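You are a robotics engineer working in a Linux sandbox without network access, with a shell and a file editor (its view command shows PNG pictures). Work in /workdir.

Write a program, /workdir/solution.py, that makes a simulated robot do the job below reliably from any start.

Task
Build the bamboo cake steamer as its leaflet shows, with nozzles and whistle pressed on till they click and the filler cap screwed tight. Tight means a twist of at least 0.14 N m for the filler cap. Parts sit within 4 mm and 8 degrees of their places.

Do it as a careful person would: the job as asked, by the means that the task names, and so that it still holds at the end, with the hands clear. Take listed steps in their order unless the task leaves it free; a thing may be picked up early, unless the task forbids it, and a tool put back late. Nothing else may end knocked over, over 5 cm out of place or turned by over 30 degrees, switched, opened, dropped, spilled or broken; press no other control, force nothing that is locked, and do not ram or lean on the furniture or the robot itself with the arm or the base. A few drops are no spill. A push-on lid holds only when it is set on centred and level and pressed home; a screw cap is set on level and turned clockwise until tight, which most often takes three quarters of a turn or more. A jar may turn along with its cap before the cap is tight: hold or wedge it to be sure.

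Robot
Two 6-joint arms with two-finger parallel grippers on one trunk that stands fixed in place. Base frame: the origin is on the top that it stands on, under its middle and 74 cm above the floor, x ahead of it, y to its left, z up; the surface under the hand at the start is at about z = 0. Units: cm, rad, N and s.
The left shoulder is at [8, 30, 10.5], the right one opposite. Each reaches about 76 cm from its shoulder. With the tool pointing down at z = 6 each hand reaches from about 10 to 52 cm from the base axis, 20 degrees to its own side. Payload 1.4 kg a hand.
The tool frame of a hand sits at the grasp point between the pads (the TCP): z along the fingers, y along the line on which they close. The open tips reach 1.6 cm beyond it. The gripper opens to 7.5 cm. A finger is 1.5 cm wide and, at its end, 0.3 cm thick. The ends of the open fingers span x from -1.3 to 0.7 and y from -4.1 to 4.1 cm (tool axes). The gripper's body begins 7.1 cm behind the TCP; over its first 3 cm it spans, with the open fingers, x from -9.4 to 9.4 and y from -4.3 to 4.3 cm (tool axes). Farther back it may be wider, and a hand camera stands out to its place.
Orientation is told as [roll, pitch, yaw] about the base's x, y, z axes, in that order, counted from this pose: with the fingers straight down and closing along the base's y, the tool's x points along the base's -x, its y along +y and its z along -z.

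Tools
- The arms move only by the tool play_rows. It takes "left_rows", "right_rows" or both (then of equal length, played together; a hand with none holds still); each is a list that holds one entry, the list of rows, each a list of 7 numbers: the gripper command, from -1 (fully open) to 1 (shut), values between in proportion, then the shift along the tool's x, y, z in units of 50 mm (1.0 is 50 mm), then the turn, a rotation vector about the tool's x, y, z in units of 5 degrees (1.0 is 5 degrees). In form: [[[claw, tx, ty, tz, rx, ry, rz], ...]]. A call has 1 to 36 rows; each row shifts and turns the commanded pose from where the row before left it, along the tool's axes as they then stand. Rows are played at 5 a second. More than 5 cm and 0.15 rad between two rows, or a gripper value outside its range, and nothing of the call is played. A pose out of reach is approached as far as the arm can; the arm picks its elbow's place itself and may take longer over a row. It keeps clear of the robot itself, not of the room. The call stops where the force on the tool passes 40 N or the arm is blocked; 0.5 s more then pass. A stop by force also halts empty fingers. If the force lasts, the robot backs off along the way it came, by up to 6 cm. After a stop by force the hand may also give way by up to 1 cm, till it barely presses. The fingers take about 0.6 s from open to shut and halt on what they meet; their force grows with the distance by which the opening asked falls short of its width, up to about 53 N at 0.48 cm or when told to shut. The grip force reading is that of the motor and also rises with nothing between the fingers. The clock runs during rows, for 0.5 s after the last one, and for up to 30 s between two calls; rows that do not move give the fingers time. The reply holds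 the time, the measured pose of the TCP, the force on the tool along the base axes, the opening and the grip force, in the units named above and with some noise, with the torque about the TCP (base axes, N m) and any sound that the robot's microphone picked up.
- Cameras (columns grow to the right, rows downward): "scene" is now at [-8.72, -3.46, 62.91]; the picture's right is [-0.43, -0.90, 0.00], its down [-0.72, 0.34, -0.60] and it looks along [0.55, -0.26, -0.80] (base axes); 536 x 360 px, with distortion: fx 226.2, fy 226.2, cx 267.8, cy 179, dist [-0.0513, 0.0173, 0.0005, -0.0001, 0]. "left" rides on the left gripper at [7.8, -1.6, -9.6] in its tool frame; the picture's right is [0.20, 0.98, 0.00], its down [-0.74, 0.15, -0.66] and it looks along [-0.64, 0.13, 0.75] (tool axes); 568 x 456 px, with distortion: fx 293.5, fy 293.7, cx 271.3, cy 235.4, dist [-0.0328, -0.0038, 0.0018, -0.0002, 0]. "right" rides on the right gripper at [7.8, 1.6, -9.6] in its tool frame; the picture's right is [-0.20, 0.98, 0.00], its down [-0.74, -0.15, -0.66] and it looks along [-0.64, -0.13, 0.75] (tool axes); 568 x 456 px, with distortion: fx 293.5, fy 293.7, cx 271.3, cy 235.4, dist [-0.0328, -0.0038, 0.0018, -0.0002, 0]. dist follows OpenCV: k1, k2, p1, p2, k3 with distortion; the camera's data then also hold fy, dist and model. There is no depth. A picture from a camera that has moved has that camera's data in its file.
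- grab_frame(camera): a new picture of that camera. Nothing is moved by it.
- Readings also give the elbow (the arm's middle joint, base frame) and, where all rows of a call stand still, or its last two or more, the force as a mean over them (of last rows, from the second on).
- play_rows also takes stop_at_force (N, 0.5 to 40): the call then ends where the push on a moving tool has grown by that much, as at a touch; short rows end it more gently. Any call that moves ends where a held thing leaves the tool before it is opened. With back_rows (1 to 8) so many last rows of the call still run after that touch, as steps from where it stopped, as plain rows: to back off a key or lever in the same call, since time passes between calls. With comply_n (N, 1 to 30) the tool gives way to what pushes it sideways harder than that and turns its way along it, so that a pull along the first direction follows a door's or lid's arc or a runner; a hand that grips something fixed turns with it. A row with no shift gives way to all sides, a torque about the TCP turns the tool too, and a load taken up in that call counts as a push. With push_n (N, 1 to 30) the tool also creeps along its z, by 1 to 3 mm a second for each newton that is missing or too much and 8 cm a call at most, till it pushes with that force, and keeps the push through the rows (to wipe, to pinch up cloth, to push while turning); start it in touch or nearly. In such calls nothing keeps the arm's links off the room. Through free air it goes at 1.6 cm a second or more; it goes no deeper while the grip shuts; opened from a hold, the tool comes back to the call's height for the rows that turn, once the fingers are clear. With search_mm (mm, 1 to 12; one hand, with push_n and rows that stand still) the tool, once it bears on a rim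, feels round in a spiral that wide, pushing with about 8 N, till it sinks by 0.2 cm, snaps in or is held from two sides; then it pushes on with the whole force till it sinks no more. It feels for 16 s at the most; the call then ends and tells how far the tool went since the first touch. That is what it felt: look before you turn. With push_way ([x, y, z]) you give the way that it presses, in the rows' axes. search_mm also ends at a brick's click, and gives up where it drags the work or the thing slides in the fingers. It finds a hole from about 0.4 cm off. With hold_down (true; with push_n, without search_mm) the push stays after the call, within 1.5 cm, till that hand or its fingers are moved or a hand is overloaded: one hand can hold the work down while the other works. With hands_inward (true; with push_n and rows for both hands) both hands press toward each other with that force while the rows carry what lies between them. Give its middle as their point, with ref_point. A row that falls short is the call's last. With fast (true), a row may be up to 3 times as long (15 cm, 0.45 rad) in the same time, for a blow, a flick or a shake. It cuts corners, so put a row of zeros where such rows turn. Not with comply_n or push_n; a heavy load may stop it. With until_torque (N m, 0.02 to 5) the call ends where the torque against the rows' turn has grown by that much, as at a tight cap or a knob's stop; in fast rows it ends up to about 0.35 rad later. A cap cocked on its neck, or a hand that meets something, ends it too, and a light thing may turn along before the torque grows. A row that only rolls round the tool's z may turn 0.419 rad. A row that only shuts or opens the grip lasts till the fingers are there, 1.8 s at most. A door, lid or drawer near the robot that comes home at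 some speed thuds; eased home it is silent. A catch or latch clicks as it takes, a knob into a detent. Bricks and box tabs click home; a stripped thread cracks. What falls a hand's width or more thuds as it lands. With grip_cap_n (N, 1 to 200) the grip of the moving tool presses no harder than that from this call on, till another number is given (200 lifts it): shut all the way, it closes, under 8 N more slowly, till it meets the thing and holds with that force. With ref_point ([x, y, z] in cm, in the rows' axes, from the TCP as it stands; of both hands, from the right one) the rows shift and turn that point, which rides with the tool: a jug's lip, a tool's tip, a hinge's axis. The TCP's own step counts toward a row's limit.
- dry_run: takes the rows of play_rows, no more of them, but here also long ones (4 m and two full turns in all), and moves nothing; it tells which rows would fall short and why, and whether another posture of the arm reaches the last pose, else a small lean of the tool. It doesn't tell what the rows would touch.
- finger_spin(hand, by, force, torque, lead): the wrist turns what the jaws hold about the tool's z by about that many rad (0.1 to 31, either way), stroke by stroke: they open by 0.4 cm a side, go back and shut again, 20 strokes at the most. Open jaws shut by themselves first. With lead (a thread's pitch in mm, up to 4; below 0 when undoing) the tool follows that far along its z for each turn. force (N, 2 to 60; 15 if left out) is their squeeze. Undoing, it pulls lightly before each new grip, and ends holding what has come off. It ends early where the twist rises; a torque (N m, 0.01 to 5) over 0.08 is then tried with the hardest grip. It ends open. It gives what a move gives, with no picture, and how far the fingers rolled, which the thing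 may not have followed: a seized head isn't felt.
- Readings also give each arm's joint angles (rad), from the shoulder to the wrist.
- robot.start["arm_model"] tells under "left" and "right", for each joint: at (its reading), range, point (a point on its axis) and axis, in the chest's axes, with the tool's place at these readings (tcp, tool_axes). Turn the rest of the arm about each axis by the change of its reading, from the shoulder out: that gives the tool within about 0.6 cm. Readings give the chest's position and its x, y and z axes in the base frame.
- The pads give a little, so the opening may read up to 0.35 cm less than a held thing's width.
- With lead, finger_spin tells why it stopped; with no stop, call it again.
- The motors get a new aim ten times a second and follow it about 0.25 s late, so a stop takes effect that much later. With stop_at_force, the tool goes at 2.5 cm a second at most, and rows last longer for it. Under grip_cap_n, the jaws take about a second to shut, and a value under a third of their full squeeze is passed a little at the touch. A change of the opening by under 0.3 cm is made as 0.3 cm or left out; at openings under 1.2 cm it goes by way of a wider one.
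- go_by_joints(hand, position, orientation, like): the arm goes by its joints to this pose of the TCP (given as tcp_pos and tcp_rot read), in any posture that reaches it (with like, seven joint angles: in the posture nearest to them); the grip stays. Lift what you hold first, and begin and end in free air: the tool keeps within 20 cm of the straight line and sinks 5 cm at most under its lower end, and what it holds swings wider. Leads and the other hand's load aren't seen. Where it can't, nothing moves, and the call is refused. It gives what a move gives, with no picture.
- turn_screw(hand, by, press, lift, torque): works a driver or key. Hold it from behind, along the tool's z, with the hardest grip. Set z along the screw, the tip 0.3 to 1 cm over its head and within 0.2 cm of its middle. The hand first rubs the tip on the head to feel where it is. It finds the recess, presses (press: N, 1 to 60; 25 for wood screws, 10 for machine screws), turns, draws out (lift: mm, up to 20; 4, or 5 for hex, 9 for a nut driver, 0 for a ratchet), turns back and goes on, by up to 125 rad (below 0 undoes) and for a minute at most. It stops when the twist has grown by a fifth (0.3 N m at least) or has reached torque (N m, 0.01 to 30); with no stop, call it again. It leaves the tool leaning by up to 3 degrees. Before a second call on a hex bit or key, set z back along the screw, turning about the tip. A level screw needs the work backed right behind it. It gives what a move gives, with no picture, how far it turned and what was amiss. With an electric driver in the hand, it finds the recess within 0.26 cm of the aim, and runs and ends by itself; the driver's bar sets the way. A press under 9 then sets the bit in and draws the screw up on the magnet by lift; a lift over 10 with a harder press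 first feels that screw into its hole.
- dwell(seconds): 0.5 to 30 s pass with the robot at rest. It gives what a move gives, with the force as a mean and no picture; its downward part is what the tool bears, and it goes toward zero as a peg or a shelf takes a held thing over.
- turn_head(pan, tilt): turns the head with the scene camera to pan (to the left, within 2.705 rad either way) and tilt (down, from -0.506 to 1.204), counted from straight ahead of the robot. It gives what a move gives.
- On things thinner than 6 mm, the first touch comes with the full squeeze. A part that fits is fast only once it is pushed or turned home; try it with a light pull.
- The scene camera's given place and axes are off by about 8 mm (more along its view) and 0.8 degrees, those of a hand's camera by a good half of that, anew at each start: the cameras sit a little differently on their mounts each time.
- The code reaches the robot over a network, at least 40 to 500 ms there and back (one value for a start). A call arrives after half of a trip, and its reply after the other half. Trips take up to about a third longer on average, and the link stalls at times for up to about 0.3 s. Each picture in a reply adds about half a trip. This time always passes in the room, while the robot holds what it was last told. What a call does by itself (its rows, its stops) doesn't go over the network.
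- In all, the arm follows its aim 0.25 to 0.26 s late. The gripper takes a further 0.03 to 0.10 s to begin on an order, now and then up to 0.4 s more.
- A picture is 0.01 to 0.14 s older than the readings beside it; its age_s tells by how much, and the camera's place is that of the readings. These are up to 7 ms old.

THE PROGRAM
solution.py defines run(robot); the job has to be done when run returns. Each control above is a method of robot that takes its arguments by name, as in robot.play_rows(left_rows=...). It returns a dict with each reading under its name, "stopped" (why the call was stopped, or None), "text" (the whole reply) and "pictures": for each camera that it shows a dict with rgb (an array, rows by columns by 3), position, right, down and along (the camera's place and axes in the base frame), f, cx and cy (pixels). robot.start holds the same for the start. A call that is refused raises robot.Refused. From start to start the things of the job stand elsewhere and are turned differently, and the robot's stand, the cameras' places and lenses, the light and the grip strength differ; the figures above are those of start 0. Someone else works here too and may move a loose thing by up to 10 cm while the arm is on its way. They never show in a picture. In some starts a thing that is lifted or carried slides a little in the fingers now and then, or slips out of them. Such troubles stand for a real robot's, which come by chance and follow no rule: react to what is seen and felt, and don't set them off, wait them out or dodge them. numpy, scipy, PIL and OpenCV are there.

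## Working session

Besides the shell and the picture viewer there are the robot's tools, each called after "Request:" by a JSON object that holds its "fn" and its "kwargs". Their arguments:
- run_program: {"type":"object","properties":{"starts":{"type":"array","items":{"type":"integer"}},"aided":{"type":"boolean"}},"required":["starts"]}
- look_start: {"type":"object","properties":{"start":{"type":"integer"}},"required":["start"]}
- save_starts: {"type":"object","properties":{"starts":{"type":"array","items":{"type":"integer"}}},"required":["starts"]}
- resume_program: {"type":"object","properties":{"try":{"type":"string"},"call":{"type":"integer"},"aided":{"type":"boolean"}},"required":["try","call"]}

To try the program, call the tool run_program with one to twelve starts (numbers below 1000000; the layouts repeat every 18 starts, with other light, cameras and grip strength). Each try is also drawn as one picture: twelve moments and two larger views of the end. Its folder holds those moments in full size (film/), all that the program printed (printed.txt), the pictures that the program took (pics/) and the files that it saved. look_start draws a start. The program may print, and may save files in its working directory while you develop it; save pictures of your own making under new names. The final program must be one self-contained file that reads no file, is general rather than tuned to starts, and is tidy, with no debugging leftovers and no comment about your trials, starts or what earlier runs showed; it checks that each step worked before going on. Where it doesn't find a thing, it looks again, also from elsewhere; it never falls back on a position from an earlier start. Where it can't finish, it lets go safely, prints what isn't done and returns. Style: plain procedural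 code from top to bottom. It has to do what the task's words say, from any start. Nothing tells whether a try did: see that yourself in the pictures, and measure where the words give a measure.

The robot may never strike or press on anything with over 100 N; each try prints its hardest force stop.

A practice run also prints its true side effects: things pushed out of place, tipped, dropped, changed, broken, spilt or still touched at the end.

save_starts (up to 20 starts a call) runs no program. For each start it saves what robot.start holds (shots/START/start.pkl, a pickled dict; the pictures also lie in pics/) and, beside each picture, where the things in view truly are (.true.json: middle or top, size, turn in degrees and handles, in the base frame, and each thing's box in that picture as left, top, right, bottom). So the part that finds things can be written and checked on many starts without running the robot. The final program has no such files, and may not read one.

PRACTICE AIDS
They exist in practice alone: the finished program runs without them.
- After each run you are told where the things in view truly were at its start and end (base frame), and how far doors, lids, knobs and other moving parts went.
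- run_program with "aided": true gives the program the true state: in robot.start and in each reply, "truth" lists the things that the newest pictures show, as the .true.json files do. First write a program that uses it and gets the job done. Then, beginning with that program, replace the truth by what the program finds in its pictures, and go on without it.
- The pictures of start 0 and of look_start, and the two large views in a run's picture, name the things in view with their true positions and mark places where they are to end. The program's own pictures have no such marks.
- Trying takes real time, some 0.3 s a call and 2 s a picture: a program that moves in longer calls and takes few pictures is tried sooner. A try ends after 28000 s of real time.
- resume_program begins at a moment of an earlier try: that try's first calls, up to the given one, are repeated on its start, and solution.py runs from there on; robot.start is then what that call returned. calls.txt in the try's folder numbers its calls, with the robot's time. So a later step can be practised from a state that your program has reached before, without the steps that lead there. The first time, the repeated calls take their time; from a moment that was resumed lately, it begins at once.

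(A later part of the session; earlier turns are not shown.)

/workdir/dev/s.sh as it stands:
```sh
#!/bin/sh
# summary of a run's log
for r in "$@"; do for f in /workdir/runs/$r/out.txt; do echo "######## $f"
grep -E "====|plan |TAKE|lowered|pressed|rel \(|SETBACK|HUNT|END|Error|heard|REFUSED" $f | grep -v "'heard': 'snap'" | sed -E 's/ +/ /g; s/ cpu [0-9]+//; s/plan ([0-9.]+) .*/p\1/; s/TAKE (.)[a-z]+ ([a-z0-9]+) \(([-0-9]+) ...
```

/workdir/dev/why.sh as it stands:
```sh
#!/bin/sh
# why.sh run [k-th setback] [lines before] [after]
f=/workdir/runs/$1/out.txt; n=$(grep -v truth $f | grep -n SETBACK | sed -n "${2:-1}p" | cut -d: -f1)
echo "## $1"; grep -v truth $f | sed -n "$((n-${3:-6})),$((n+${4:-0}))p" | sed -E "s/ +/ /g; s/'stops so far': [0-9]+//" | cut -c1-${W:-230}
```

Request:
{"fn": "run_program", "kwargs": {"starts": [72,73,74,76,81,83,84,85,86,87,88,89]}}

```text
start 72: the program ran to its end; ended at 913 s after 453 calls; force stops 0; side effects: none; picture: runs/025_start72/film.png
truly, at the start (base frame, cm): steamer boiler middle [36.0, -33.8, 4.0], turned 176.0 degrees; steam deck middle [20.8, 1.5, 2.6], turned -83.0 degrees; sieve cup middle [12.2, -49.2, 1.6], turned -105.0 degrees; bamboo tube middle [34.4, 14.0, 3.5], turned -83.0 degrees; tube stopper middle [40.3, -49.2, 2.0], turned -90.0 degrees; sieve cup middle [32.3, -56.4, 2.0], turned -90.0 degrees; bamboo tube middle [35.3, 6.9, 3.5], turned -83.0 degrees; tube stopper middle [40.3, -56.4, 2.0], turned -90.0 degrees; sieve cup middle [14.3, -62.0, 1.6], turned -72.0 degrees; bamboo tube middle [36.1, -0.3, 3.5], turned -83.0 degrees; tube stopper middle [40.3, -63.6, 2.0], turned -90.0 degrees; sieve cup middle [32.3, -70.8, 2.0], turned -90.0 degrees; bamboo tube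 middle [50.9, -15.2, 3.1], turned 93.0 degrees; tube stopper middle [40.3, -70.8, 2.0], turned -90.0 degrees; push rod middle [48.1, -68.0, 4.5], turned -90.0 degrees; steam nozzle middle [26.2, -47.0, 2.0], turned 55.0 degrees
truly, at the end (base frame, cm): steamer boiler middle [36.0, -33.8, 4.0], turned 176.0 degrees; steam deck middle [35.9, -33.7, 9.4], turned 176.0 degrees; sieve cup middle [39.5, -30.4, 11.5], turned 2.0 degrees; bamboo tube middle [33.0, -29.8, 15.0], turned -146.0 degrees; tube stopper middle [39.5, -30.4, 18.9], turned -85.0 degrees; sieve cup middle [46.1, -30.9, 11.5], turned -44.0 degrees; bamboo tube middle [46.0, -30.8, 15.0], turned -148.0 degrees; tube stopper middle [33.0, -29.9, 18.9], turned -43.0 degrees; sieve cup middle [32.9, -29.9, 11.5], turned 6.0 degrees; bamboo tube middle [26.4, -29.4, 15.0], turned -125.0 degrees; tube stopper middle [46.0, -30.7, 18.9], turned -48.0 degrees; sieve cup middle [26.3, -29.4, 11.5], turned -24.0 degrees; bamboo tube middle [39.5, -30.3, 15.0], turned 70.0 degrees; tube stopper middle [26.4, -29.4, 18.9], turned -37.0 degrees; push rod middle [30.6, -38.1, 12.4], turned -66.0 degrees; steam nozzle middle [26.3, -29.4, 9.9], turned 94.0 degrees
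Setback: things have changed round the whistle
The steamer is built.

start 73: the program ran to its end; ended at 1386 s after 566 calls; force stops 0; side effects: none; picture: runs/025_start73/film.png
truly, at the start (base frame, cm): steamer boiler middle [35.5, 18.1, 4.0], turned -89.0 degrees; steam deck middle [26.0, 49.0, 2.6], turned -88.0 degrees; sieve cup middle [32.3, -4.2, 2.0], turned -90.0 degrees; bamboo tube middle [40.7, 60.2, 3.5], turned -88.0 degrees; tube stopper middle [40.3, -4.2, 2.0], turned -90.0 degrees; sieve cup middle [16.4, -0.4, 1.6], turned -56.0 degrees; bamboo tube middle [40.9, 53.0, 3.5], turned -88.0 degrees; tube stopper middle [40.3, -11.4, 2.0], turned -90.0 degrees; sieve cup middle [25.2, -13.5, 2.0], turned 1.0 degrees; bamboo tube middle [41.1, 45.8, 3.5], turned -88.0 degrees; tube stopper middle [40.3, -18.6, 2.0], turned -90.0 degrees; sieve cup middle [32.3, -25.8, 2.0], turned -90.0 degrees; bamboo tube middle [47.7, 18.4, 3.1], turned 177.0 degrees; tube stopper middle [40.3, -25.8, 2.0], turned -90.0 degrees; push rod middle [48.1, -23.0, 4.5], turned -90.0 degrees; steam nozzle middle [31.8, -14.5, 2.0], turned 20.0 degrees
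truly, at the end (base frame, cm): steamer boiler middle [35.5, 18.1, 4.0], turned -89.0 degrees; steam deck middle [35.6, 18.2, 9.4], turned -89.0 degrees; sieve cup middle [28.9, -4.7, 2.3], turned -61.0 degrees; bamboo tube middle [40.7, 60.2, 3.5], turned -88.0 degrees; tube stopper middle [40.3, -4.2, 2.0], turned -90.0 degrees; sieve cup middle [32.0, 14.9, 11.5], turned -75.0 degrees; bamboo tube middle [40.9, 53.0, 3.5], turned -88.0 degrees; tube stopper middle [40.3, -11.4, 2.0], turned -90.0 degrees; sieve cup middle [31.9, 28.2, 11.5], turned 58.0 degrees; bamboo tube middle [41.1, 45.8, 3.5], turned -88.0 degrees; tube stopper middle [40.3, -18.6, 2.0], turned -90.0 degrees; sieve cup middle [32.1, 8.3, 11.5], turned -41.0 degrees; bamboo tube middle [47.7, 18.4, 3.1], turned 177.0 degrees; tube stopper middle [40.3, -25.8, 2.0], turned -90.0 degrees; push rod middle [40.4, 13.2, 12.4], turned 7.0 degrees; steam nozzle middle [31.9, 21.5, 9.9], turned 63.0 degrees
Setback: a move was cut short
Setback: things have changed round the cup
Setback: things have changed round the cup
Setback: things have changed round the cup
Setback: things have changed round the cup
Setback: a cup is nowhere to be seen
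Setback: a cup is nowhere to be seen
Setback: a cup is nowhere to be seen
Setback: a cup is nowhere to be seen
Setback: a cup is nowhere to be seen
Not done: cup, tube, tube, tube, tube, stopper, stopper, stopper, stopper

start 74: the program ran to its end; ended at 895 s after 422 calls; force stops 0; side effects: none; picture: runs/025_start74/film.png
truly, at the start (base frame, cm): steamer boiler middle [31.4, 12.3, 4.0], turned 80.0 degrees; steam deck middle [27.3, 45.1, 2.6], turned -84.0 degrees; sieve cup middle [29.5, -7.9, 2.0], turned 15.0 degrees; bamboo tube middle [41.2, 57.4, 3.5], turned -84.0 degrees; tube stopper middle [40.3, -9.2, 2.0], turned -90.0 degrees; sieve cup middle [32.3, -16.4, 2.0], turned -90.0 degrees; bamboo tube middle [41.9, 50.2, 3.5], turned -84.0 degrees; tube stopper middle [40.3, -16.4, 2.0], turned -90.0 degrees; sieve cup middle [23.3, -15.0, 2.0], turned -17.0 degrees; bamboo tube middle [42.6, 43.0, 3.5], turned -84.0 degrees; tube stopper middle [40.3, -23.6, 2.0], turned -90.0 degrees; sieve cup middle [32.3, -30.8, 2.0], turned -90.0 degrees; bamboo tube middle [46.0, 10.7, 3.1], turned -104.0 degrees; tube stopper middle [40.3, -30.8, 2.0], turned -90.0 degrees; push rod middle [48.1, -28.0, 4.5], turned -90.0 degrees; steam nozzle middle [14.5, -13.9, 1.6], turned 132.0 degrees
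truly, at the end (base frame, cm): steamer boiler middle [31.4, 12.3, 4.0], turned 80.0 degrees; steam deck middle [31.4, 12.4, 9.4], turned -101.0 degrees; sieve cup middle [28.5, 16.2, 11.5], turned -17.0 degrees; bamboo tube middle [25.9, 3.4, 15.0], turned -170.0 degrees; tube stopper middle [28.3, 16.3, 18.9], turned -93.0 degrees; sieve cup middle [27.2, 9.9, 11.5], turned -61.0 degrees; bamboo tube middle [27.1, 9.8, 15.0], turned -159.0 degrees; tube stopper middle [29.8, 22.7, 18.9], turned -52.0 degrees; sieve cup middle [29.7, 22.8, 11.5], turned 35.0 degrees; bamboo tube middle [28.4, 16.2, 15.0], turned -115.0 degrees; tube stopper middle [27.2, 9.8, 18.9], turned -38.0 degrees; sieve cup middle [26.0, 3.4, 11.5], turned -32.0 degrees; bamboo tube middle [29.8, 22.8, 15.0], turned -42.0 degrees; tube stopper middle [26.0, 3.4, 18.9], turned -29.0 degrees; push rod middle [35.1, 6.6, 12.4], turned -46.0 degrees; steam nozzle middle [29.7, 22.8, 9.9], turned -170.0 degrees
The steamer is built.

start 76: the program ran to its end; ended at 866 s after 440 calls; force stops 0; side effects: none; picture: runs/025_start76/film.png
truly, at the start (base frame, cm): steamer boiler middle [32.1, 6.0, 4.0], turned 149.0 degrees; steam deck middle [22.1, 42.8, 2.6], turned -92.0 degrees; sieve cup middle [27.3, -14.2, 2.0], turned -90.0 degrees; bamboo tube middle [37.4, 53.2, 3.5], turned -92.0 degrees; tube stopper middle [35.3, -14.2, 2.0], turned -90.0 degrees; sieve cup middle [9.8, -15.1, 1.6], turned -8.0 degrees; bamboo tube middle [37.2, 46.0, 3.5], turned -92.0 degrees; tube stopper middle [35.3, -21.4, 2.0], turned -90.0 degrees; sieve cup middle [27.6, -27.2, 2.0], turned 82.0 degrees; bamboo tube middle [37.0, 38.8, 3.5], turned -92.0 degrees; tube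 stopper middle [35.3, -28.6, 2.0], turned -90.0 degrees; sieve cup middle [27.3, -35.8, 2.0], turned -90.0 degrees; bamboo tube middle [40.8, 33.2, 3.5], turned -82.0 degrees; tube stopper middle [35.3, -35.8, 2.0], turned -90.0 degrees; push rod middle [43.1, -33.0, 4.5], turned -90.0 degrees; steam nozzle middle [24.1, -20.8, 2.0], turned 29.0 degrees
truly, at the end (base frame, cm): steamer boiler middle [32.1, 6.1, 4.0], turned 148.0 degrees; steam deck middle [32.2, 6.1, 9.4], turned -33.0 degrees; sieve cup middle [21.9, 8.4, 11.5], turned -34.0 degrees; bamboo tube middle [21.9, 8.4, 15.0], turned 178.0 degrees; tube stopper middle [27.4, 4.8, 18.9], turned -82.0 degrees; sieve cup middle [33.0, 1.2, 11.5], turned -39.0 degrees; bamboo tube middle [33.1, 1.4, 15.0], turned -176.0 degrees; tube stopper middle [38.7, -2.3, 18.9], turned -73.0 degrees; sieve cup middle [38.5, -2.3, 11.5], turned 125.0 degrees; bamboo tube middle [38.6, -2.3, 15.0], turned -150.0 degrees; tube stopper middle [33.1, 1.3, 18.9], turned -46.0 degrees; sieve cup middle [27.4, 4.7, 11.5], turned -11.0 degrees; bamboo tube middle [27.5, 4.8, 15.0], turned -137.0 degrees; tube stopper middle [21.8, 8.4, 18.9], turned -12.0 degrees; push rod middle [38.9, 7.3, 12.4], turned -37.0 degrees; steam nozzle middle [38.6, -2.3, 9.9], turned 58.0 degrees
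Setback: the fingers did not get round the nozzle
Setback: a move was cut short
Setback: a move was cut short
Setback: the fingers did not get round the nozzle
The steamer is built.

start 81: the program ran to its end; ended at 835 s after 427 calls; force stops 0; side effects: none; picture: runs/025_start81/film.png
truly, at the start (base frame, cm): steamer boiler middle [22.3, 2.5, 4.0], turned 31.0 degrees; steam deck middle [24.8, 35.8, 2.6], turned -94.0 degrees; sieve cup middle [12.5, -17.0, 1.6], turned -39.0 degrees; bamboo tube middle [40.6, 45.5, 3.5], turned -94.0 degrees; tube stopper middle [35.3, -19.2, 2.0], turned -90.0 degrees; sieve cup middle [27.3, -26.4, 2.0], turned -90.0 degrees; bamboo tube middle [40.0, 38.3, 3.5], turned -94.0 degrees; tube stopper middle [35.3, -26.4, 2.0], turned -90.0 degrees; sieve cup middle [27.3, -33.6, 2.0], turned -90.0 degrees; bamboo tube middle [39.5, 31.1, 3.5], turned -94.0 degrees; tube stopper middle [35.3, -33.6, 2.0], turned -90.0 degrees; sieve cup middle [27.3, -40.8, 2.0], turned -90.0 degrees; bamboo tube middle [44.5, 13.1, 3.1], turned -125.0 degrees; tube stopper middle [35.3, -40.8, 2.0], turned -90.0 degrees; push rod middle [43.1, -38.0, 4.5], turned -90.0 degrees; steam nozzle middle [24.6, -19.5, 2.0], turned -110.0 degrees
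truly, at the end (base frame, cm): steamer boiler middle [22.3, 2.5, 4.0], turned 31.0 degrees; steam deck middle [22.4, 2.5, 9.4], turned -149.0 degrees; sieve cup middle [17.8, 3.9, 11.5], turned -28.0 degrees; bamboo tube middle [29.1, 10.9, 15.0], turned -160.0 degrees; tube stopper middle [23.4, 7.4, 18.9], turned -47.0 degrees; sieve cup middle [29.1, 10.7, 11.5], turned -12.0 degrees; bamboo tube middle [12.0, 0.7, 15.0], turned 174.0 degrees; tube stopper middle [12.0, 0.8, 18.9], turned -19.0 degrees; sieve cup middle [23.4, 7.3, 11.5], turned 14.0 degrees; bamboo tube middle [23.3, 7.4, 15.0], turned -151.0 degrees; tube stopper middle [29.2, 10.9, 18.9], turned -24.0 degrees; sieve cup middle [12.1, 0.6, 11.5], turned 36.0 degrees; bamboo tube middle [17.7, 4.1, 15.0], turned -169.0 degrees; tube stopper middle [17.8, 4.0, 18.9], turned 2.0 degrees; push rod middle [20.6, -4.1, 12.4], turned -20.0 degrees; steam nozzle middle [29.1, 10.7, 9.9], turned -61.0 degrees
The steamer is built.

start 83: the program ran to its end; ended at 942 s after 474 calls; force stops 0; side effects: none; picture: runs/025_start83/film.png
truly, at the start (base frame, cm): steamer boiler middle [36.5, 12.4, 4.0], turned 169.0 degrees; steam deck middle [27.8, 46.9, 2.6], turned -89.0 degrees; sieve cup middle [32.3, -9.2, 2.0], turned -90.0 degrees; bamboo tube middle [42.7, 57.9, 3.5], turned -89.0 degrees; tube stopper middle [40.3, -9.2, 2.0], turned -90.0 degrees; sieve cup middle [32.3, -16.4, 2.0], turned -90.0 degrees; bamboo tube middle [42.8, 50.7, 3.5], turned -89.0 degrees; tube stopper middle [40.3, -16.4, 2.0], turned -90.0 degrees; sieve cup middle [10.0, -9.2, 1.6], turned -135.0 degrees; bamboo tube middle [42.9, 43.5, 3.5], turned -89.0 degrees; tube stopper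 middle [40.3, -23.6, 2.0], turned -90.0 degrees; sieve cup middle [32.3, -30.8, 2.0], turned -90.0 degrees; bamboo tube middle [55.5, 37.3, 3.1], turned -23.0 degrees; tube stopper middle [40.3, -30.8, 2.0], turned -90.0 degrees; push rod middle [48.1, -28.0, 4.5], turned -90.0 degrees; steam nozzle middle [23.8, -7.2, 2.0], turned 165.0 degrees
truly, at the end (base frame, cm): steamer boiler middle [36.6, 12.4, 4.0], turned 168.0 degrees; steam deck middle [36.7, 12.5, 9.4], turned 168.0 degrees; sieve cup middle [34.2, 16.6, 11.5], turned -54.0 degrees; bamboo tube middle [40.7, 15.3, 15.0], turned -149.0 degrees; tube stopper middle [27.8, 18.0, 18.9], turned -70.0 degrees; sieve cup middle [47.1, 13.9, 11.5], turned -50.0 degrees; bamboo tube middle [27.8, 18.0, 15.0], turned -153.0 degrees; tube stopper middle [47.3, 13.8, 18.9], turned -53.0 degrees; sieve cup middle [40.7, 15.3, 11.5], turned -64.0 degrees; bamboo tube middle [34.3, 16.6, 15.0], turned -131.0 degrees; tube stopper middle [34.4, 16.6, 18.9], turned 17.0 degrees; sieve cup middle [27.7, 18.0, 11.5], turned -44.0 degrees; bamboo tube middle [47.3, 13.9, 15.0], turned -52.0 degrees; tube stopper middle [40.8, 15.3, 18.9], turned 37.0 degrees; push rod middle [30.8, 8.8, 12.4], turned -40.0 degrees; steam nozzle middle [34.2, 16.7, 9.9], turned -158.0 degrees
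The steamer is built.

start 84: the program ran to its end; ended at 799 s after 428 calls; force stops 0; side effects: none; picture: runs/025_start84/film.png
truly, at the start (base frame, cm): steamer boiler middle [28.1, 11.5, 4.0], turned 24.0 degrees; steam deck middle [28.7, 46.1, 2.6], turned -93.0 degrees; sieve cup middle [23.2, -25.7, 2.0], turned -94.0 degrees; bamboo tube middle [44.2, 56.1, 3.5], turned -93.0 degrees; tube stopper middle [40.3, -9.2, 2.0], turned -90.0 degrees; sieve cup middle [32.3, -16.4, 2.0], turned -90.0 degrees; bamboo tube middle [43.9, 48.9, 3.5], turned -93.0 degrees; tube stopper middle [40.3, -16.4, 2.0], turned -90.0 degrees; sieve cup middle [30.1, -24.0, 2.0], turned -76.0 degrees; bamboo tube middle [43.5, 41.7, 3.5], turned -93.0 degrees; tube stopper middle [40.3, -23.6, 2.0], turned -90.0 degrees; sieve cup middle [32.3, -30.8, 2.0], turned -90.0 degrees; bamboo tube middle [48.2, 4.8, 3.1], turned 46.0 degrees; tube stopper middle [40.3, -30.8, 2.0], turned -90.0 degrees; push rod middle [48.1, -28.0, 4.5], turned -90.0 degrees; steam nozzle middle [21.7, -15.7, 2.0], turned 157.0 degrees
truly, at the end (base frame, cm): steamer boiler middle [28.1, 11.9, 4.0], turned 22.0 degrees; steam deck middle [28.1, 11.9, 9.4], turned -158.0 degrees; sieve cup middle [17.6, 11.6, 11.5], turned 0.0 degrees; bamboo tube middle [23.8, 14.2, 15.0], turned 178.0 degrees; tube stopper middle [29.9, 16.5, 18.9], turned -72.0 degrees; sieve cup middle [36.0, 19.0, 11.5], turned -51.0 degrees; bamboo tube middle [36.0, 19.0, 15.0], turned -145.0 degrees; tube stopper middle [36.1, 19.0, 18.9], turned -56.0 degrees; sieve cup middle [29.9, 16.5, 11.5], turned -35.0 degrees; bamboo tube middle [30.0, 16.4, 15.0], turned -143.0 degrees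; tube stopper middle [23.8, 14.3, 18.9], turned -32.0 degrees; sieve cup middle [23.8, 14.1, 11.5], turned 2.0 degrees; bamboo tube middle [17.5, 11.6, 15.0], turned 78.0 degrees; tube stopper middle [17.5, 11.6, 18.9], turned -17.0 degrees; push rod middle [25.2, 5.6, 12.4], turned -34.0 degrees; filler cap middle [37.5, 11.4, 9.5], turned 116.0 degrees
The steamer is built.

start 85: the program ran to its end; ended at 840 s after 437 calls; force stops 0; side effects: none; picture: runs/025_start85/film.png
truly, at the start (base frame, cm): steamer boiler middle [28.6, 12.1, 4.0], turned 4.0 degrees; steam deck middle [28.0, 44.7, 2.6], turned -98.0 degrees; sieve cup middle [32.3, -9.2, 2.0], turned -90.0 degrees; bamboo tube middle [44.4, 53.3, 3.5], turned -98.0 degrees; tube stopper middle [40.3, -9.2, 2.0], turned -90.0 degrees; sieve cup middle [25.5, -8.9, 2.0], turned -8.0 degrees; bamboo tube middle [43.4, 46.2, 3.5], turned -98.0 degrees; tube stopper middle [40.3, -16.4, 2.0], turned -90.0 degrees; sieve cup middle [17.7, -20.1, 1.6], turned 0.0 degrees; bamboo tube middle [42.4, 39.0, 3.5], turned -98.0 degrees; tube stopper middle [40.3, -23.6, 2.0], turned -90.0 degrees; sieve cup middle [32.3, -30.8, 2.0], turned -90.0 degrees; bamboo tube middle [48.4, 23.0, 3.1], turned -165.0 degrees; tube stopper middle [40.3, -30.8, 2.0], turned -90.0 degrees; push rod middle [48.1, -28.0, 4.5], turned -90.0 degrees; steam nozzle middle [4.9, -12.0, 1.6], turned -145.0 degrees
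truly, at the end (base frame, cm): steamer boiler middle [28.6, 12.1, 4.0], turned 4.0 degrees; steam deck middle [28.7, 12.1, 9.4], turned 4.0 degrees; sieve cup middle [38.8, 9.2, 11.5], turned -78.0 degrees; bamboo tube middle [32.1, 8.8, 15.0], turned -166.0 degrees; tube stopper middle [38.7, 9.2, 18.9], turned -66.0 degrees; sieve cup middle [19.0, 7.9, 11.5], turned -11.0 degrees; bamboo tube middle [18.9, 8.0, 15.0], turned -174.0 degrees; tube stopper middle [32.2, 8.7, 18.9], turned -53.0 degrees; sieve cup middle [32.1, 8.8, 11.5], turned 43.0 degrees; bamboo tube middle [25.6, 8.5, 15.0], turned -162.0 degrees; tube stopper middle [25.6, 8.5, 18.9], turned -36.0 degrees; sieve cup middle [25.7, 8.3, 11.5], turned -60.0 degrees; bamboo tube middle [38.7, 9.2, 15.0], turned 178.0 degrees; tube stopper middle [19.0, 8.0, 18.9], turned -12.0 degrees; push rod middle [33.3, 17.3, 12.4], turned 11.0 degrees; steam nozzle middle [38.8, 9.2, 9.9], turned 88.0 degrees
The steamer is built.

start 86: the program ran to its end; ended at 961 s after 472 calls; force stops 0; side effects: none; picture: runs/025_start86/film.png
truly, at the start (base frame, cm): steamer boiler middle [23.3, 16.9, 4.0], turned 84.0 degrees; steam deck middle [21.4, 51.0, 2.6], turned -84.0 degrees; sieve cup middle [19.2, -17.6, 2.0], turned -155.0 degrees; bamboo tube middle [35.2, 63.3, 3.5], turned -84.0 degrees; tube stopper middle [35.3, -4.2, 2.0], turned -90.0 degrees; sieve cup middle [27.3, -11.4, 2.0], turned -90.0 degrees; bamboo tube middle [36.0, 56.2, 3.5], turned -84.0 degrees; tube stopper middle [35.3, -11.4, 2.0], turned -90.0 degrees; sieve cup middle [26.6, -18.0, 2.0], turned 76.0 degrees; bamboo tube middle [36.7, 49.0, 3.5], turned -84.0 degrees; tube stopper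 middle [35.3, -18.6, 2.0], turned -90.0 degrees; sieve cup middle [27.3, -25.8, 2.0], turned -90.0 degrees; bamboo tube middle [41.7, 20.1, 3.1], turned -91.0 degrees; tube stopper middle [35.3, -25.8, 2.0], turned -90.0 degrees; push rod middle [43.1, -23.0, 4.5], turned -90.0 degrees; steam nozzle middle [25.7, -4.9, 2.0], turned -117.0 degrees
truly, at the end (base frame, cm): steamer boiler middle [23.3, 16.9, 4.0], turned 84.0 degrees; steam deck middle [23.3, 17.0, 9.4], turned 83.0 degrees; sieve cup middle [27.3, 19.9, 11.5], turned -137.0 degrees; bamboo tube middle [28.2, 26.3, 15.0], turned -133.0 degrees; tube stopper middle [27.3, 19.8, 18.9], turned -85.0 degrees; sieve cup middle [28.1, 26.4, 11.5], turned -46.0 degrees; bamboo tube middle [25.7, 6.8, 15.0], turned -166.0 degrees; tube stopper middle [26.6, 13.2, 18.9], turned -75.0 degrees; sieve cup middle [26.5, 13.3, 11.5], turned 97.0 degrees; bamboo tube middle [26.5, 13.1, 15.0], turned -156.0 degrees; tube stopper middle [28.2, 26.3, 18.9], turned -35.0 degrees; sieve cup middle [25.7, 6.8, 11.5], turned -77.0 degrees; bamboo tube middle [27.4, 19.9, 15.0], turned -63.0 degrees; tube stopper middle [25.8, 6.7, 18.9], turned -68.0 degrees; push rod middle [19.1, 22.6, 12.4], turned -5.0 degrees; steam nozzle middle [28.1, 26.4, 9.9], turned -86.0 degrees
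Setback: things have changed round the nozzle
Setback: a move was cut short
Setback: the arm fell short of its goal
Setback: a move was cut short
Setback: the fingers did not get round the nozzle
Setback: the fingers did not get round the nozzle
Setback: the arm fell short of its goal
Setback: the fingers did not get round the nozzle
The steamer is built.

start 87: the program ran to its end; ended at 855 s after 402 calls; force stops 0; side effects: none; picture: runs/025_start87/film.png
truly, at the start (base frame, cm): steamer boiler middle [27.6, 10.0, 4.0], turned 21.0 degrees; steam deck middle [24.5, 42.2, 2.6], turned -85.0 degrees; sieve cup middle [31.8, -13.9, 2.0], turned 97.0 degrees; bamboo tube middle [38.5, 54.2, 3.5], turned -85.0 degrees; tube stopper middle [40.3, -9.2, 2.0], turned -90.0 degrees; sieve cup middle [14.4, -6.8, 1.6], turned 162.0 degrees; bamboo tube middle [39.1, 47.0, 3.5], turned -85.0 degrees; tube stopper middle [40.3, -16.4, 2.0], turned -90.0 degrees; sieve cup middle [25.6, -24.4, 2.0], turned 3.0 degrees; bamboo tube middle [39.8, 39.9, 3.5], turned -85.0 degrees; tube stopper middle [40.3, -23.6, 2.0], turned -90.0 degrees; sieve cup middle [32.3, -30.8, 2.0], turned -90.0 degrees; bamboo tube middle [51.1, 8.5, 3.1], turned -94.0 degrees; tube stopper middle [40.3, -30.8, 2.0], turned -90.0 degrees; push rod middle [48.1, -28.0, 4.5], turned -90.0 degrees; steam nozzle middle [13.8, -20.0, 1.6], turned 4.0 degrees
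truly, at the end (base frame, cm): steamer boiler middle [27.7, 10.0, 4.0], turned 21.0 degrees; steam deck middle [27.7, 10.2, 9.4], turned -159.0 degrees; sieve cup middle [29.6, 14.7, 11.5], turned 160.0 degrees; bamboo tube middle [17.2, 9.9, 15.0], turned 171.0 degrees; tube stopper middle [29.4, 14.8, 18.9], turned -78.0 degrees; sieve cup middle [35.7, 17.1, 11.5], turned -142.0 degrees; bamboo tube middle [23.3, 12.5, 15.0], turned -163.0 degrees; tube stopper middle [35.7, 17.1, 18.9], turned -68.0 degrees; sieve cup middle [17.2, 9.9, 11.5], turned 76.0 degrees; bamboo tube middle [35.7, 17.2, 15.0], turned -131.0 degrees; tube stopper middle [23.3, 12.4, 18.9], turned -28.0 degrees; sieve cup middle [23.4, 12.4, 11.5], turned -17.0 degrees; bamboo tube middle [29.5, 14.7, 15.0], turned -76.0 degrees; tube stopper middle [17.2, 10.0, 18.9], turned -18.0 degrees; push rod middle [24.8, 3.9, 12.4], turned -31.0 degrees; filler cap middle [37.1, 9.5, 9.5], turned 96.0 degrees
The steamer is built.

start 88: the program ran to its end; ended at 876 s after 420 calls; force stops 0; side effects: none; picture: runs/025_start88/film.png
truly, at the start (base frame, cm): steamer boiler middle [30.1, 17.3, 4.0], turned -91.0 degrees; steam deck middle [16.4, 52.0, 2.6], turned -90.0 degrees; sieve cup middle [9.7, -1.4, 1.6], turned -84.0 degrees; bamboo tube middle [31.4, 62.8, 3.5], turned -90.0 degrees; tube stopper middle [35.3, -4.2, 2.0], turned -90.0 degrees; sieve cup middle [19.9, -10.6, 2.0], turned -118.0 degrees; bamboo tube middle [31.4, 55.6, 3.5], turned -90.0 degrees; tube stopper middle [35.3, -11.4, 2.0], turned -90.0 degrees; sieve cup middle [23.9, -18.0, 2.0], turned -177.0 degrees; bamboo tube middle [31.4, 48.4, 3.5], turned -90.0 degrees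; tube stopper middle [35.3, -18.6, 2.0], turned -90.0 degrees; sieve cup middle [27.3, -25.8, 2.0], turned -90.0 degrees; bamboo tube middle [44.6, 21.0, 3.1], turned -85.0 degrees; tube stopper middle [35.3, -25.8, 2.0], turned -90.0 degrees; push rod middle [43.1, -23.0, 4.5], turned -90.0 degrees; steam nozzle middle [7.7, -8.3, 1.6], turned -136.0 degrees
truly, at the end (base frame, cm): steamer boiler middle [30.1, 17.3, 4.0], turned -91.0 degrees; steam deck middle [30.1, 17.3, 9.4], turned -92.0 degrees; sieve cup middle [26.3, 14.2, 11.5], turned -160.0 degrees; bamboo tube middle [26.8, 27.4, 15.0], turned -155.0 degrees; tube stopper middle [26.6, 20.8, 18.9], turned -83.0 degrees; sieve cup middle [26.6, 20.8, 11.5], turned -68.0 degrees; bamboo tube middle [26.2, 14.2, 15.0], turned -173.0 degrees; tube stopper middle [26.3, 14.3, 18.9], turned -72.0 degrees; sieve cup middle [26.8, 27.4, 11.5], turned -69.0 degrees; bamboo tube middle [26.6, 20.9, 15.0], turned -152.0 degrees; tube stopper middle [26.9, 27.3, 18.9], turned -42.0 degrees; sieve cup middle [26.1, 7.6, 11.5], turned -14.0 degrees; bamboo tube middle [26.2, 7.7, 15.0], turned -69.0 degrees; tube stopper middle [26.2, 7.7, 18.9], turned -33.0 degrees; push rod middle [34.7, 12.2, 12.4], turned -44.0 degrees; steam nozzle middle [26.8, 27.3, 9.9], turned -37.0 degrees
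The steamer is built.

start 89: the program ran to its end; ended at 993 s after 493 calls; force stops 0; side effects: none; picture: runs/025_start89/film.png
truly, at the start (base frame, cm): steamer boiler middle [37.0, 17.7, 4.0], turned 172.0 degrees; steam deck middle [28.1, 45.6, 2.6], turned -94.0 degrees; sieve cup middle [9.5, -6.2, 1.6], turned 23.0 degrees; bamboo tube middle [43.9, 55.3, 3.5], turned -94.0 degrees; tube stopper middle [40.3, -9.2, 2.0], turned -90.0 degrees; sieve cup middle [32.3, -16.4, 2.0], turned -90.0 degrees; bamboo tube middle [43.3, 48.1, 3.5], turned -94.0 degrees; tube stopper middle [40.3, -16.4, 2.0], turned -90.0 degrees; sieve cup middle [17.2, -14.2, 1.6], turned -110.0 degrees; bamboo tube middle [42.8, 40.9, 3.5], turned -94.0 degrees; tube stopper middle [40.3, -23.6, 2.0], turned -90.0 degrees; sieve cup middle [32.3, -30.8, 2.0], turned -90.0 degrees; bamboo tube middle [50.9, -1.0, 3.1], turned -7.0 degrees; tube stopper middle [40.3, -30.8, 2.0], turned -90.0 degrees; push rod middle [48.1, -28.0, 4.5], turned -90.0 degrees; steam nozzle middle [26.8, -11.1, 2.0], turned -92.0 degrees
truly, at the end (base frame, cm): steamer boiler middle [37.0, 17.7, 4.0], turned 172.0 degrees; steam deck middle [37.1, 17.8, 9.4], turned 171.0 degrees; sieve cup middle [40.9, 20.9, 11.5], turned 137.0 degrees; bamboo tube middle [34.4, 21.8, 15.0], turned -147.0 degrees; tube stopper middle [28.0, 22.9, 18.9], turned -55.0 degrees; sieve cup middle [27.9, 22.9, 11.5], turned -52.0 degrees; bamboo tube middle [28.0, 22.9, 15.0], turned -169.0 degrees; tube stopper middle [47.6, 19.8, 18.9], turned -51.0 degrees; sieve cup middle [47.5, 19.9, 11.5], turned -121.0 degrees; bamboo tube middle [40.9, 20.9, 15.0], turned 178.0 degrees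; tube stopper middle [41.0, 20.9, 18.9], turned -21.0 degrees; sieve cup middle [34.4, 21.9, 11.5], turned 6.0 degrees; bamboo tube middle [47.6, 19.9, 15.0], turned 9.0 degrees; tube stopper middle [34.5, 21.9, 18.9], turned -8.0 degrees; push rod middle [31.4, 13.8, 12.4], turned -29.0 degrees; steam nozzle middle [47.4, 19.9, 9.9], turned -49.0 degrees
Setback: the cup has slipped out of the fingers
Setback: things have changed round the tube
The steamer is built.
```

```bash
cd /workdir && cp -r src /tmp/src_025
dev/s.sh 025_start73 025_start89 025_start86| grep -E "SETBACK|####" | cut -c1-420; grep -n "SETBACK" runs/025_start73/out.txt | head -2; dev/why.sh 025_start73 1 14 3 | cut -c1-260; dev/why.sh 025_start89 1 10 3 | cut -c1-260
```

```text
######## /workdir/runs/025_start73/out.txt
cup call 226| p0.0| l cup8 (31,-4) t160| SETBACK a move was cut short
cup call 237| p0.3| l cup8 (28,-4) t160| SETBACK things have changed round the cup
cup call 259| p2.0| r cup8 (26,-5) t145| SETBACK things have changed round the cup|HUNT cup8
cup call 297| p2.6| l cup20 (15,-0) t160| SETBACK things have changed round the cup|HUNT cup20
cup call 372| p9.2| l cup20 (27,-5) t160| SETBACK things have changed round the cup|HUNT cup20
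cup call 411| SETBACK a cup is nowhere to be seen|HUNT cup20
cup call 447| SETBACK a cup is nowhere to be seen|HUNT cup20
cup call 485| SETBACK a cup is nowhere to be seen|HUNT cup20
cup call 523| SETBACK a cup is nowhere to be seen|HUNT cup20
cup call 563| SETBACK a cup is nowhere to be seen|END calls 566 clock 1385 real 2171
######## /workdir/runs/025_start89/out.txt
cup call 227| p1.0| l cup20 (17,-13) t160| SETBACK the cup has slipped out of the fingers
tube call 339| p0.0| l tub5 (43,48) t160| SETBACK things have changed round the tube
######## /workdir/runs/025_start86/out.txt
nozzle call 119| p4.2| l noz11 (10,-9) t165| SETBACK things have changed round the nozzle
nozzle call 142| p5.1| l noz7 (0,-12) t165| SETBACK a move was cut short|SETBACK the arm fell short of its goal
nozzle call 163| p7.3| r noz7 (0,-12) t155| SETBACK a move was cut short|lowered 0.01 [ 0.03 -0.01]|rel (0.36 -12.74 -0.02 y-2 l0.7)
nozzle call 199| p9.6| l noz11 (4,-17) t150| SETBACK the fingers did not get round the nozzle
nozzle call 207| p13.7| l noz11 (4,-17) t150| SETBACK the fingers did not get round the nozzle|SETBACK the arm fell short of its goal
nozzle call 216| p19.9| l noz11 (4,-17) t140| SETBACK the fingers did not get round the nozzle
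520:  SETBACK a move was cut short
536:  SETBACK things have changed round the cup
## 025_start73
 #227 t465 play l n14 [30.41, -3.6, 7.79] F [0.0, -0.5, 0.4] M [-0.03, -0.01, -0.01] o 7.25 g 0.0 
 trail [-0.07 -0.23 -0.05] [-0.17 -0.16 0.09] tool (30.41 -2.43 7.29 y-51 l159.8) 
 #228 LOOK left cup8:72/3 cup16:86/0 sto14:51/0 sto18:49/0 cup12:56/1 sto10:62/0 sto6:57/0 lost: []
 #229 t467 play l n5 [31.88, -4.96, 4.19] F [-0.4, 0.2, -0.4] M [0.01, 0.0, 0.01] o 7.25 g 0.0 
 trail [ 0.08 -0.18 0.03] [-0.44 -0.25 0.2 ] tool (31.81 -3.78 3.67 y-51 l159.8) 
 #230 t468 play l n2 [31.83, -5.1, 4.1] F [-1.2, 0.5, -0.6] M [-0.01, 0.0, 0.01] o 7.25 g 0.1 
 trail [ 0.18 -0.29 0.07] [-0.4 -0.29 0.23] tool (31.77 -3.91 3.58 y-51 l160.0) 
 #231 t470 play l n3 [31.84, -5.08, 4.07] F [1.3, -1.2, 0.6] M [0.04, 0.01, 0.07] o 4.58 g 49.9 
 trail [ 0.19 -0.27 0.04] [-0.46 -0.21 0.19] tool (31.78 -3.89 3.55 y-51 l160.0) 
 #232 t471 play l n4 [31.8, -4.91, 7.31] F [-0.9, 1.2, 0.5] M [0.01, 0.0, 0.0] o 4.58 g 49.7 
 trail [ 0.15 -0.15 -0.12] [-0.24 -0.16 0.23] tool (31.74 -3.75 6.79 y-51 l160.3) held (31.85 -3.88 3.65 y-1 l0.2)
 LINE UP
 #233 t473 play l n18 [29.58, -1.88, 14.97] F [-0.7, 0.2, -0.6] M [0.0, -0.06, 0.02] o 0.0 g 38.7 stopped in row 5 (left hand): the held thing left the tool 
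 trail [0. 0. 0.] [0. 0. 0.] tool (29.53 -0.79 14.48 y-51 l160.3) held (29.65 -0.92 11.34 y-1 l0.3)
 SETBACK a move was cut short
FAILED g
#234 t474 play l n3 [29.59, -1.93, 14.98] F [-0.6, -0.2, -0.2] M [-0.01, -0.02, -0.01] o 1.01 g 0.1 
 trail [ 0.01 -0.05 0.01] [-0.09 -0.07 -0.11] tool (29.54 -0.84 14.49 y-51 l160.2) 
## 025_start89
 #229 t497 play l n36 [15.67, -4.11, 19.12] F [0.3, 0.2, 0.7] M [0.01, 0.03, 0.02] o 7.5 g 0.1 
 #230 t499 play l n7 [17.21, -11.4, 7.4] F [-0.4, -0.6, 1.0] M [-0.03, 0.01, 0.0] o 7.5 g 0.1 
 trail [-0.23 0.21 -0.18] [ 0.38 -0.72 -0.03] tool (17.00 -11.38 6.77 y-80 l160.2) 
 #231 LOOK left cup8:65/11 cup20:76/0 cup16:76/2 cup12:47/0 sto18:61/0 sto6:53/0 lost: []
 #232 t502 play l n5 [17.95, -13.64, 3.85] F [-0.6, 0.9, -0.6] M [-0.01, -0.04, -0.03] o 7.5 g 0.0 
 trail [-0.06 0.18 -0.15] [ 0.69 -0.77 -0.49] tool (17.69 -13.53 3.17 y-79 l160.4) 
 #233 t503 play l n3 [17.97, -13.66, 3.76] F [0.0, -0.1, -0.3] M [0.0, -0.03, 0.01] o 4.59 g 59.0 
 trail [-0.04 0.16 -0.24] [ 0.45 -0.42 -0.51] tool (17.72 -13.55 3.08 y-79 l160.2) 
 #234 t505 play l n4 [18.08, -13.74, 7.3] F [0.2, 1.6, -1.2] M [0.01, 0.0, 0.06] o 0.01 g 0.1 stopped in row 4 (left hand): the held thing left the tool 
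 trail [0. 0. 0.] [0. 0. 0.] tool (17.77 -13.69 6.62 y-79 l160.2) held (17.82 -13.97 3.54 y1 l0.0)
 SETBACK the cup has slipped out of the fingers
FAILED g
#235 t506 play l n3 [18.09, -13.76, 7.36] F [0.2, 0.5, 0.1] M [-0.02, 0.02, -0.02] o 0.99 g 0.0 
 trail [ 0.01 -0.02 0.06] [-0.06 -0.01 0. ] tool (17.78 -13.72 6.68 y-79 l160.2) 
```

```bash
cd /workdir && grep -n "LOOK" runs/025_start73/out.txt | sed -n '/#23[5-9]/,/#30/p' | cut -c1-230 | head -24; cat dev/ov.py dev/lib.py
```

```text
528:#237 LOOK scene dec1:69/4 cup20:68/0 cup16:67/0 cup12:74/0 sto14:57/0 sto18:57/0 sto10:59/0 cap2:63/3 sto6:59/0 tub17:46/0 tub5:78/0 tub9:76/0 tub13:71/0 rod3:50/1 noz11:32/0 noz19:28/2 noz7:21/1 noz15:27/0 whi4:35/0 +cup8:61(
535:  #240 LOOK left cup8:8/3 cup8:35/10 cup16:78/0 sto14:63/0 sto18:59/0 cup12:61/1 sto10:58/0 sto6:56/0 ?cup8:37 lost: ['cup8']
541:#243 LOOK scene dec1:69/3 cup20:66/0 cup16:67/0 cup12:75/0 sto14:56/0 sto18:57/0 sto10:59/0 cap2:63/1 sto6:60/0 tub17:46/0 tub5:78/0 tub9:76/0 tub13:71/0 rod3:50/1 noz11:30/0 noz19:26/2 noz7:21/0 noz15:26/0 whi4:34/0 +cup8:48(
547:  #245 LOOK right cup12:75/1 cup16:75/0 sto6:65/0 sto10:52/0 sto18:62/0 sto14:57/0 lost: []
557:  #250 LOOK right dec1:88/0 cup12:74/0 noz11:62/2 noz19:49/1 whi4:58/0 noz7:50/0 noz15:39/0 lost: []
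560:  #252 LOOK right dec1:86/0 cup12:72/0 noz11:57/6 cap2:50/1 noz19:45/1 whi4:62/1 noz7:50/0 noz15:38/1 lost: []
577:  #259 LOOK right dec1:82/0 cup12:78/0 cap2:55/0 noz19:39/0 rod3:75/1 whi4:58/0 noz7:42/0 noz15:35/0 noz15:37/0 lost: []
584:  #261 LOOK right dec1:61/2 cup16:60/1 cup8:11/6 cup8:38/5 cup20:82/4 sto18:65/0 cup12:59/1 sto14:52/0 noz11:42/0 rod3:62/0 noz19:45/0 whi4:42/0 ?cup8:49 lost: ['cup8']
589:#263 LOOK scene dec1:69/2 cup12:72/0 cup20:67/0 cup16:67/0 sto14:55/0 sto18:56/0 sto10:59/0 cap2:63/1 sto6:62/0 tub17:46/0 tub5:78/0 tub9:76/0 tub13:71/0 rod3:50/1 noz19:26/1 noz7:22/0 noz15:18/1 whi4:28/0 ?cup8:42 lost: ['cup
591: #264 LOOK scene dec1:69/2 cup12:72/0 cup20:67/0 cup16:68/0 sto14:56/0 sto18:57/0 sto10:59/0 cap2:62/1 sto6:61/0 tub17:46/0 tub5:78/0 tub9:76/0 tub13:71/0 rod3:51/1 noz19:25/1 noz7:21/0 noz15:18/1 whi4:28/0 ?cup8:43 lost: ['cu
594: #266 LOOK right dec1:76/1 cup12:82/0 noz11:77/1 tub17:79/1 cap2:49/0 whi4:57/0 noz19:44/0 noz7:45/0 noz15:42/0 ?cup8:26 lost: ['cup8']
599: #269 LOOK left tub17:85/1 ?cup8:24 lost: ['cup8']
602: #271 LOOK left tub5:80/1 noz15:60/1 ?cup8:35 lost: ['cup8']
605: #273 LOOK left dec1:76/0 cap2:58/0 tub5:95/1 noz15:63/0 tub17:81/1 ?cup8:26 lost: ['cup8']
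608: #275 LOOK left tub17:92/1 tub5:91/0 ?cup8:19 lost: ['cup8']
611: #277 LOOK left tub5:90/0 tub9:89/0 tub13:80/0 ?cup8:25 lost: ['cup8']
614: #279 LOOK left ?cup8:0 lost: ['cup8']
617: #281 LOOK left dec1:73/3 cap2:63/0 noz7:50/1 noz19:44/1 ?cup8:0 lost: ['cup8']
620: #283 LOOK left dec1:77/3 cup12:73/1 tub17:70/1 noz7:65/1 rod3:53/1 noz19:69/0 ?cup8:21 lost: ['cup8']
623: #285 LOOK left cup12:73/1 cup16:77/1 sto14:71/3 sto18:68/0 sto10:65/0 sto6:67/0 whi4:69/0 ?cup8:43 lost: ['cup8']
626: #287 LOOK left cup20:49/0 cap2:69/0 noz15:54/0 noz11:19/1 noz11:28/0 ?cup8:23 lost: ['cup8']
629: #289 LOOK left tub13:83/0 ?cup8:17 lost: ['cup8']
632: #291 LOOK left ?cup8:15 lost: ['cup8']
635: #293 LOOK left cup20:76/6 cup16:78/3 sto18:78/0 sto10:78/0 sto6:70/0 ?cup8:18 lost: ['cup8']
import sys,cv2,numpy as np,glob,pickle,os
# usage: ov.py run cols scale n1 n2 ... (n or n:crop) -> v/a.png ; env RAW=1 no overlay, CROP=x0,y0,x1,y1 (upright picture)
run,cols,sc=glob.glob('/workdir/runs/'+sys.argv[1])[0],int(sys.argv[2]),float(sys.argv[3]); ims=[]
ns=[]
looks=sorted(int(f.split('_')[-1][:-4]) for f in glob.glob(run+'/ov_*.pkl'))
files=sorted((f for f in glob.glob(run+'/pics/*.png') if '/000_' not in f),key=lambda f:int(f.split('/')[-1].split('_')[0]))
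if len(files)!=len(looks): print('counts',len(files),len(looks))
F=dict(zip(looks[::-1],files[::-1]))
for a in sys.argv[4:]:
    lo,hi=(a.split('-')*2)[:2]; ns+=[n for n in range(int(lo),int(hi)+1) if n in F]
for n in ns:
    f=F[n]; im=cv2.resize(cv2.imread(f),None,fx=sc,fy=sc,interpolation=cv2.INTER_AREA if sc<1 else cv2.INTER_CUBIC)
    if os.path.exists(run+'/ov_%03d.pkl'%n) and not os.environ.get('RAW'):
        for u in pickle.load(open(run+'/ov_%03d.pkl'%n,'rb')):
            for x in u.astype(float)[::1 if sc>1.2 else 2]: cv2.circle(im,tuple(np.round(((x+.5)*sc-.5)*8).astype(int).tolist()),3,(0,255,255),-1,cv2.LINE_AA,3)
    if 'scene' not in f: im=im[::-1,::-1].copy()
    if os.environ.get('CROP'): x0,y0,x1,y1=[int(sc*int(a)) for a in os.environ['CROP'].split(',')]; im=im[y0:y1,x0:x1].copy()
    cv2.putText(im,str(n),(4,14),0,0.5,(0,255,255),1); ims.append(im)
H=max(i.shape[0] for i in ims);W=max(i.shape[1] for i in ims)
ims=[np.pad(i,((0,H-i.shape[0]),(0,W-i.shape[1]),(0,0))) for i in ims]
while len(ims)%cols: ims.append(np.zeros_like(ims[0]))
cv2.imwrite(os.environ.get('OUT','/workdir/v/a.png'),np.vstack([np.hstack(ims[i:i+cols]) for i in range(0,len(ims),cols)]))
import glob as _g, pickle, sys, time, json
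import os
for _f in ['/workdir/solution.py'] if os.environ.get('BUILT') else sorted(_g.glob('/workdir/src/*.py')): exec(compile(open(_f).read(),_f,'exec'))
if '_S' in globals(): os.chdir('/tmp'); _S.out=open('/tmp/out2.txt','w')
np.set_printoptions(precision=2, suppress=True, linewidth=200)
KIND={'steamer boiler':'boiler','steam deck':'deck','sieve cup':'cup','bamboo tube':'tube','tube stopper':'stopper','push rod':'rod','steam nozzle':'nozzle','filler cap':'cap','steam whistle':'whistle'}
def old_shots(run):
    L=pickle.load(open(f'/workdir/runs/{run}/log.pkl','rb')); out=[]
    for r in L:
        if r['tag']!='shot': last=r
        else:
            for h,p in r['pictures'].items(): out.append((h,p,last,r.get('truth')))
    return L[0],out
def overlay(job,view,sc=1.5,extra=()):
    im=cv2.resize(np.clip(view.image[...,::-1],0,255).astype(np.uint8),None,fx=sc,fy=sc,interpolation=cv2.INTER_CUBIC)
    pts=list(extra)
    for p in job.parts:
        if not p.lost:
            e,_=visible_edges(job,view,p,where(p)); pts.append((project(view,apply(where(p),e[:,:3])),(0,255,255)))
    for u,col in pts:
        for x in u: cv2.circle(im,tuple(np.round(((x+.5)*sc-.5)*8).astype(int).tolist()),5,col,-1,cv2.LINE_AA,3)
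    return im[::-1,::-1].copy() if view.name in HANDS else im
def sheet(ims,cols,out='/workdir/v/a.png'):
    H=max(i.shape[0] for i in ims);W=max(i.shape[1] for i in ims)
    ims=[np.pad(i,((0,H-i.shape[0]),(0,W-i.shape[1]),(0,0))) for i in ims]
    while len(ims)%cols: ims.append(np.zeros_like(ims[0]))
    cv2.imwrite(out,np.vstack([np.hstack(ims[i:i+cols]) for i in range(0,len(ims),cols)]))
def true_parts(job,T,spread):
    T=[t for t in T if t['name'] in KIND and KIND[t['name']] not in('cap','whistle')]
    L=[(KIND[t['name']],upright([*t['centre'][:2],t['foot_top_z'][0]],t['yaw']*DEG)) for t in T]
    for k,p in list(L):
        if k=='rod': L+=[('cap',pose_of((0,18,0))@p),('whistle',pose_of((0,10,0))@p)]
    job.parts=[]
    for k,p in L: job.parts.append(add_body(job,k,None,p,spread)); job.parts[-1].lost=False
_C={}
def run_dir(run): return _g.glob('/workdir/runs/'+run)[0]
def log_of(run):
    if run not in _C:
        d=run_dir(run); L=pickle.load(open(d+'/log.pkl','rb'))
        looks=sorted(int(f.split('_')[-1][:-4]) for f in _g.glob(d+'/ov_*.pkl'))
        files=sorted((f for f in _g.glob(d+'/pics/*.png') if '/000_' not in f),key=lambda f:int(f.split('/')[-1].split('_')[0]))
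        off=looks[0]-1-[e[0] for e in L].index('grab_frame')
        _C[run]=({i+1+off:e for i,e in enumerate(L)},dict(zip(looks[::-1],files[::-1])))
    return _C[run]
def load_job(run,n):
    cks=sorted(int(f.split('_')[-1][:-4]) for f in _g.glob(run_dir(run)+'/ck_*.pkl'))
    job=pickle.load(open(run_dir(run)+'/ck_%d.pkl'%max([c for c in cks if c<=n] or cks[:1]),'rb')); return job
def load_picture(job,run,n):
    L,F=log_of(run); (name,p),=L[n][2]['pictures'].items(); p=dict(p,rgb=cv2.imread(F[n])[...,::-1])
    m=n
    while L[m][0]=='grab_frame': m-=1
    note(job,L[m][2]); return name,p
def load_view(job,run,n): return make_view(job,*load_picture(job,run,n))
def truth_of(run,n):
    T=log_of(run)[0][n][2].get('truth') or []; return T if isinstance(T,list) else T['things']
import glob
```

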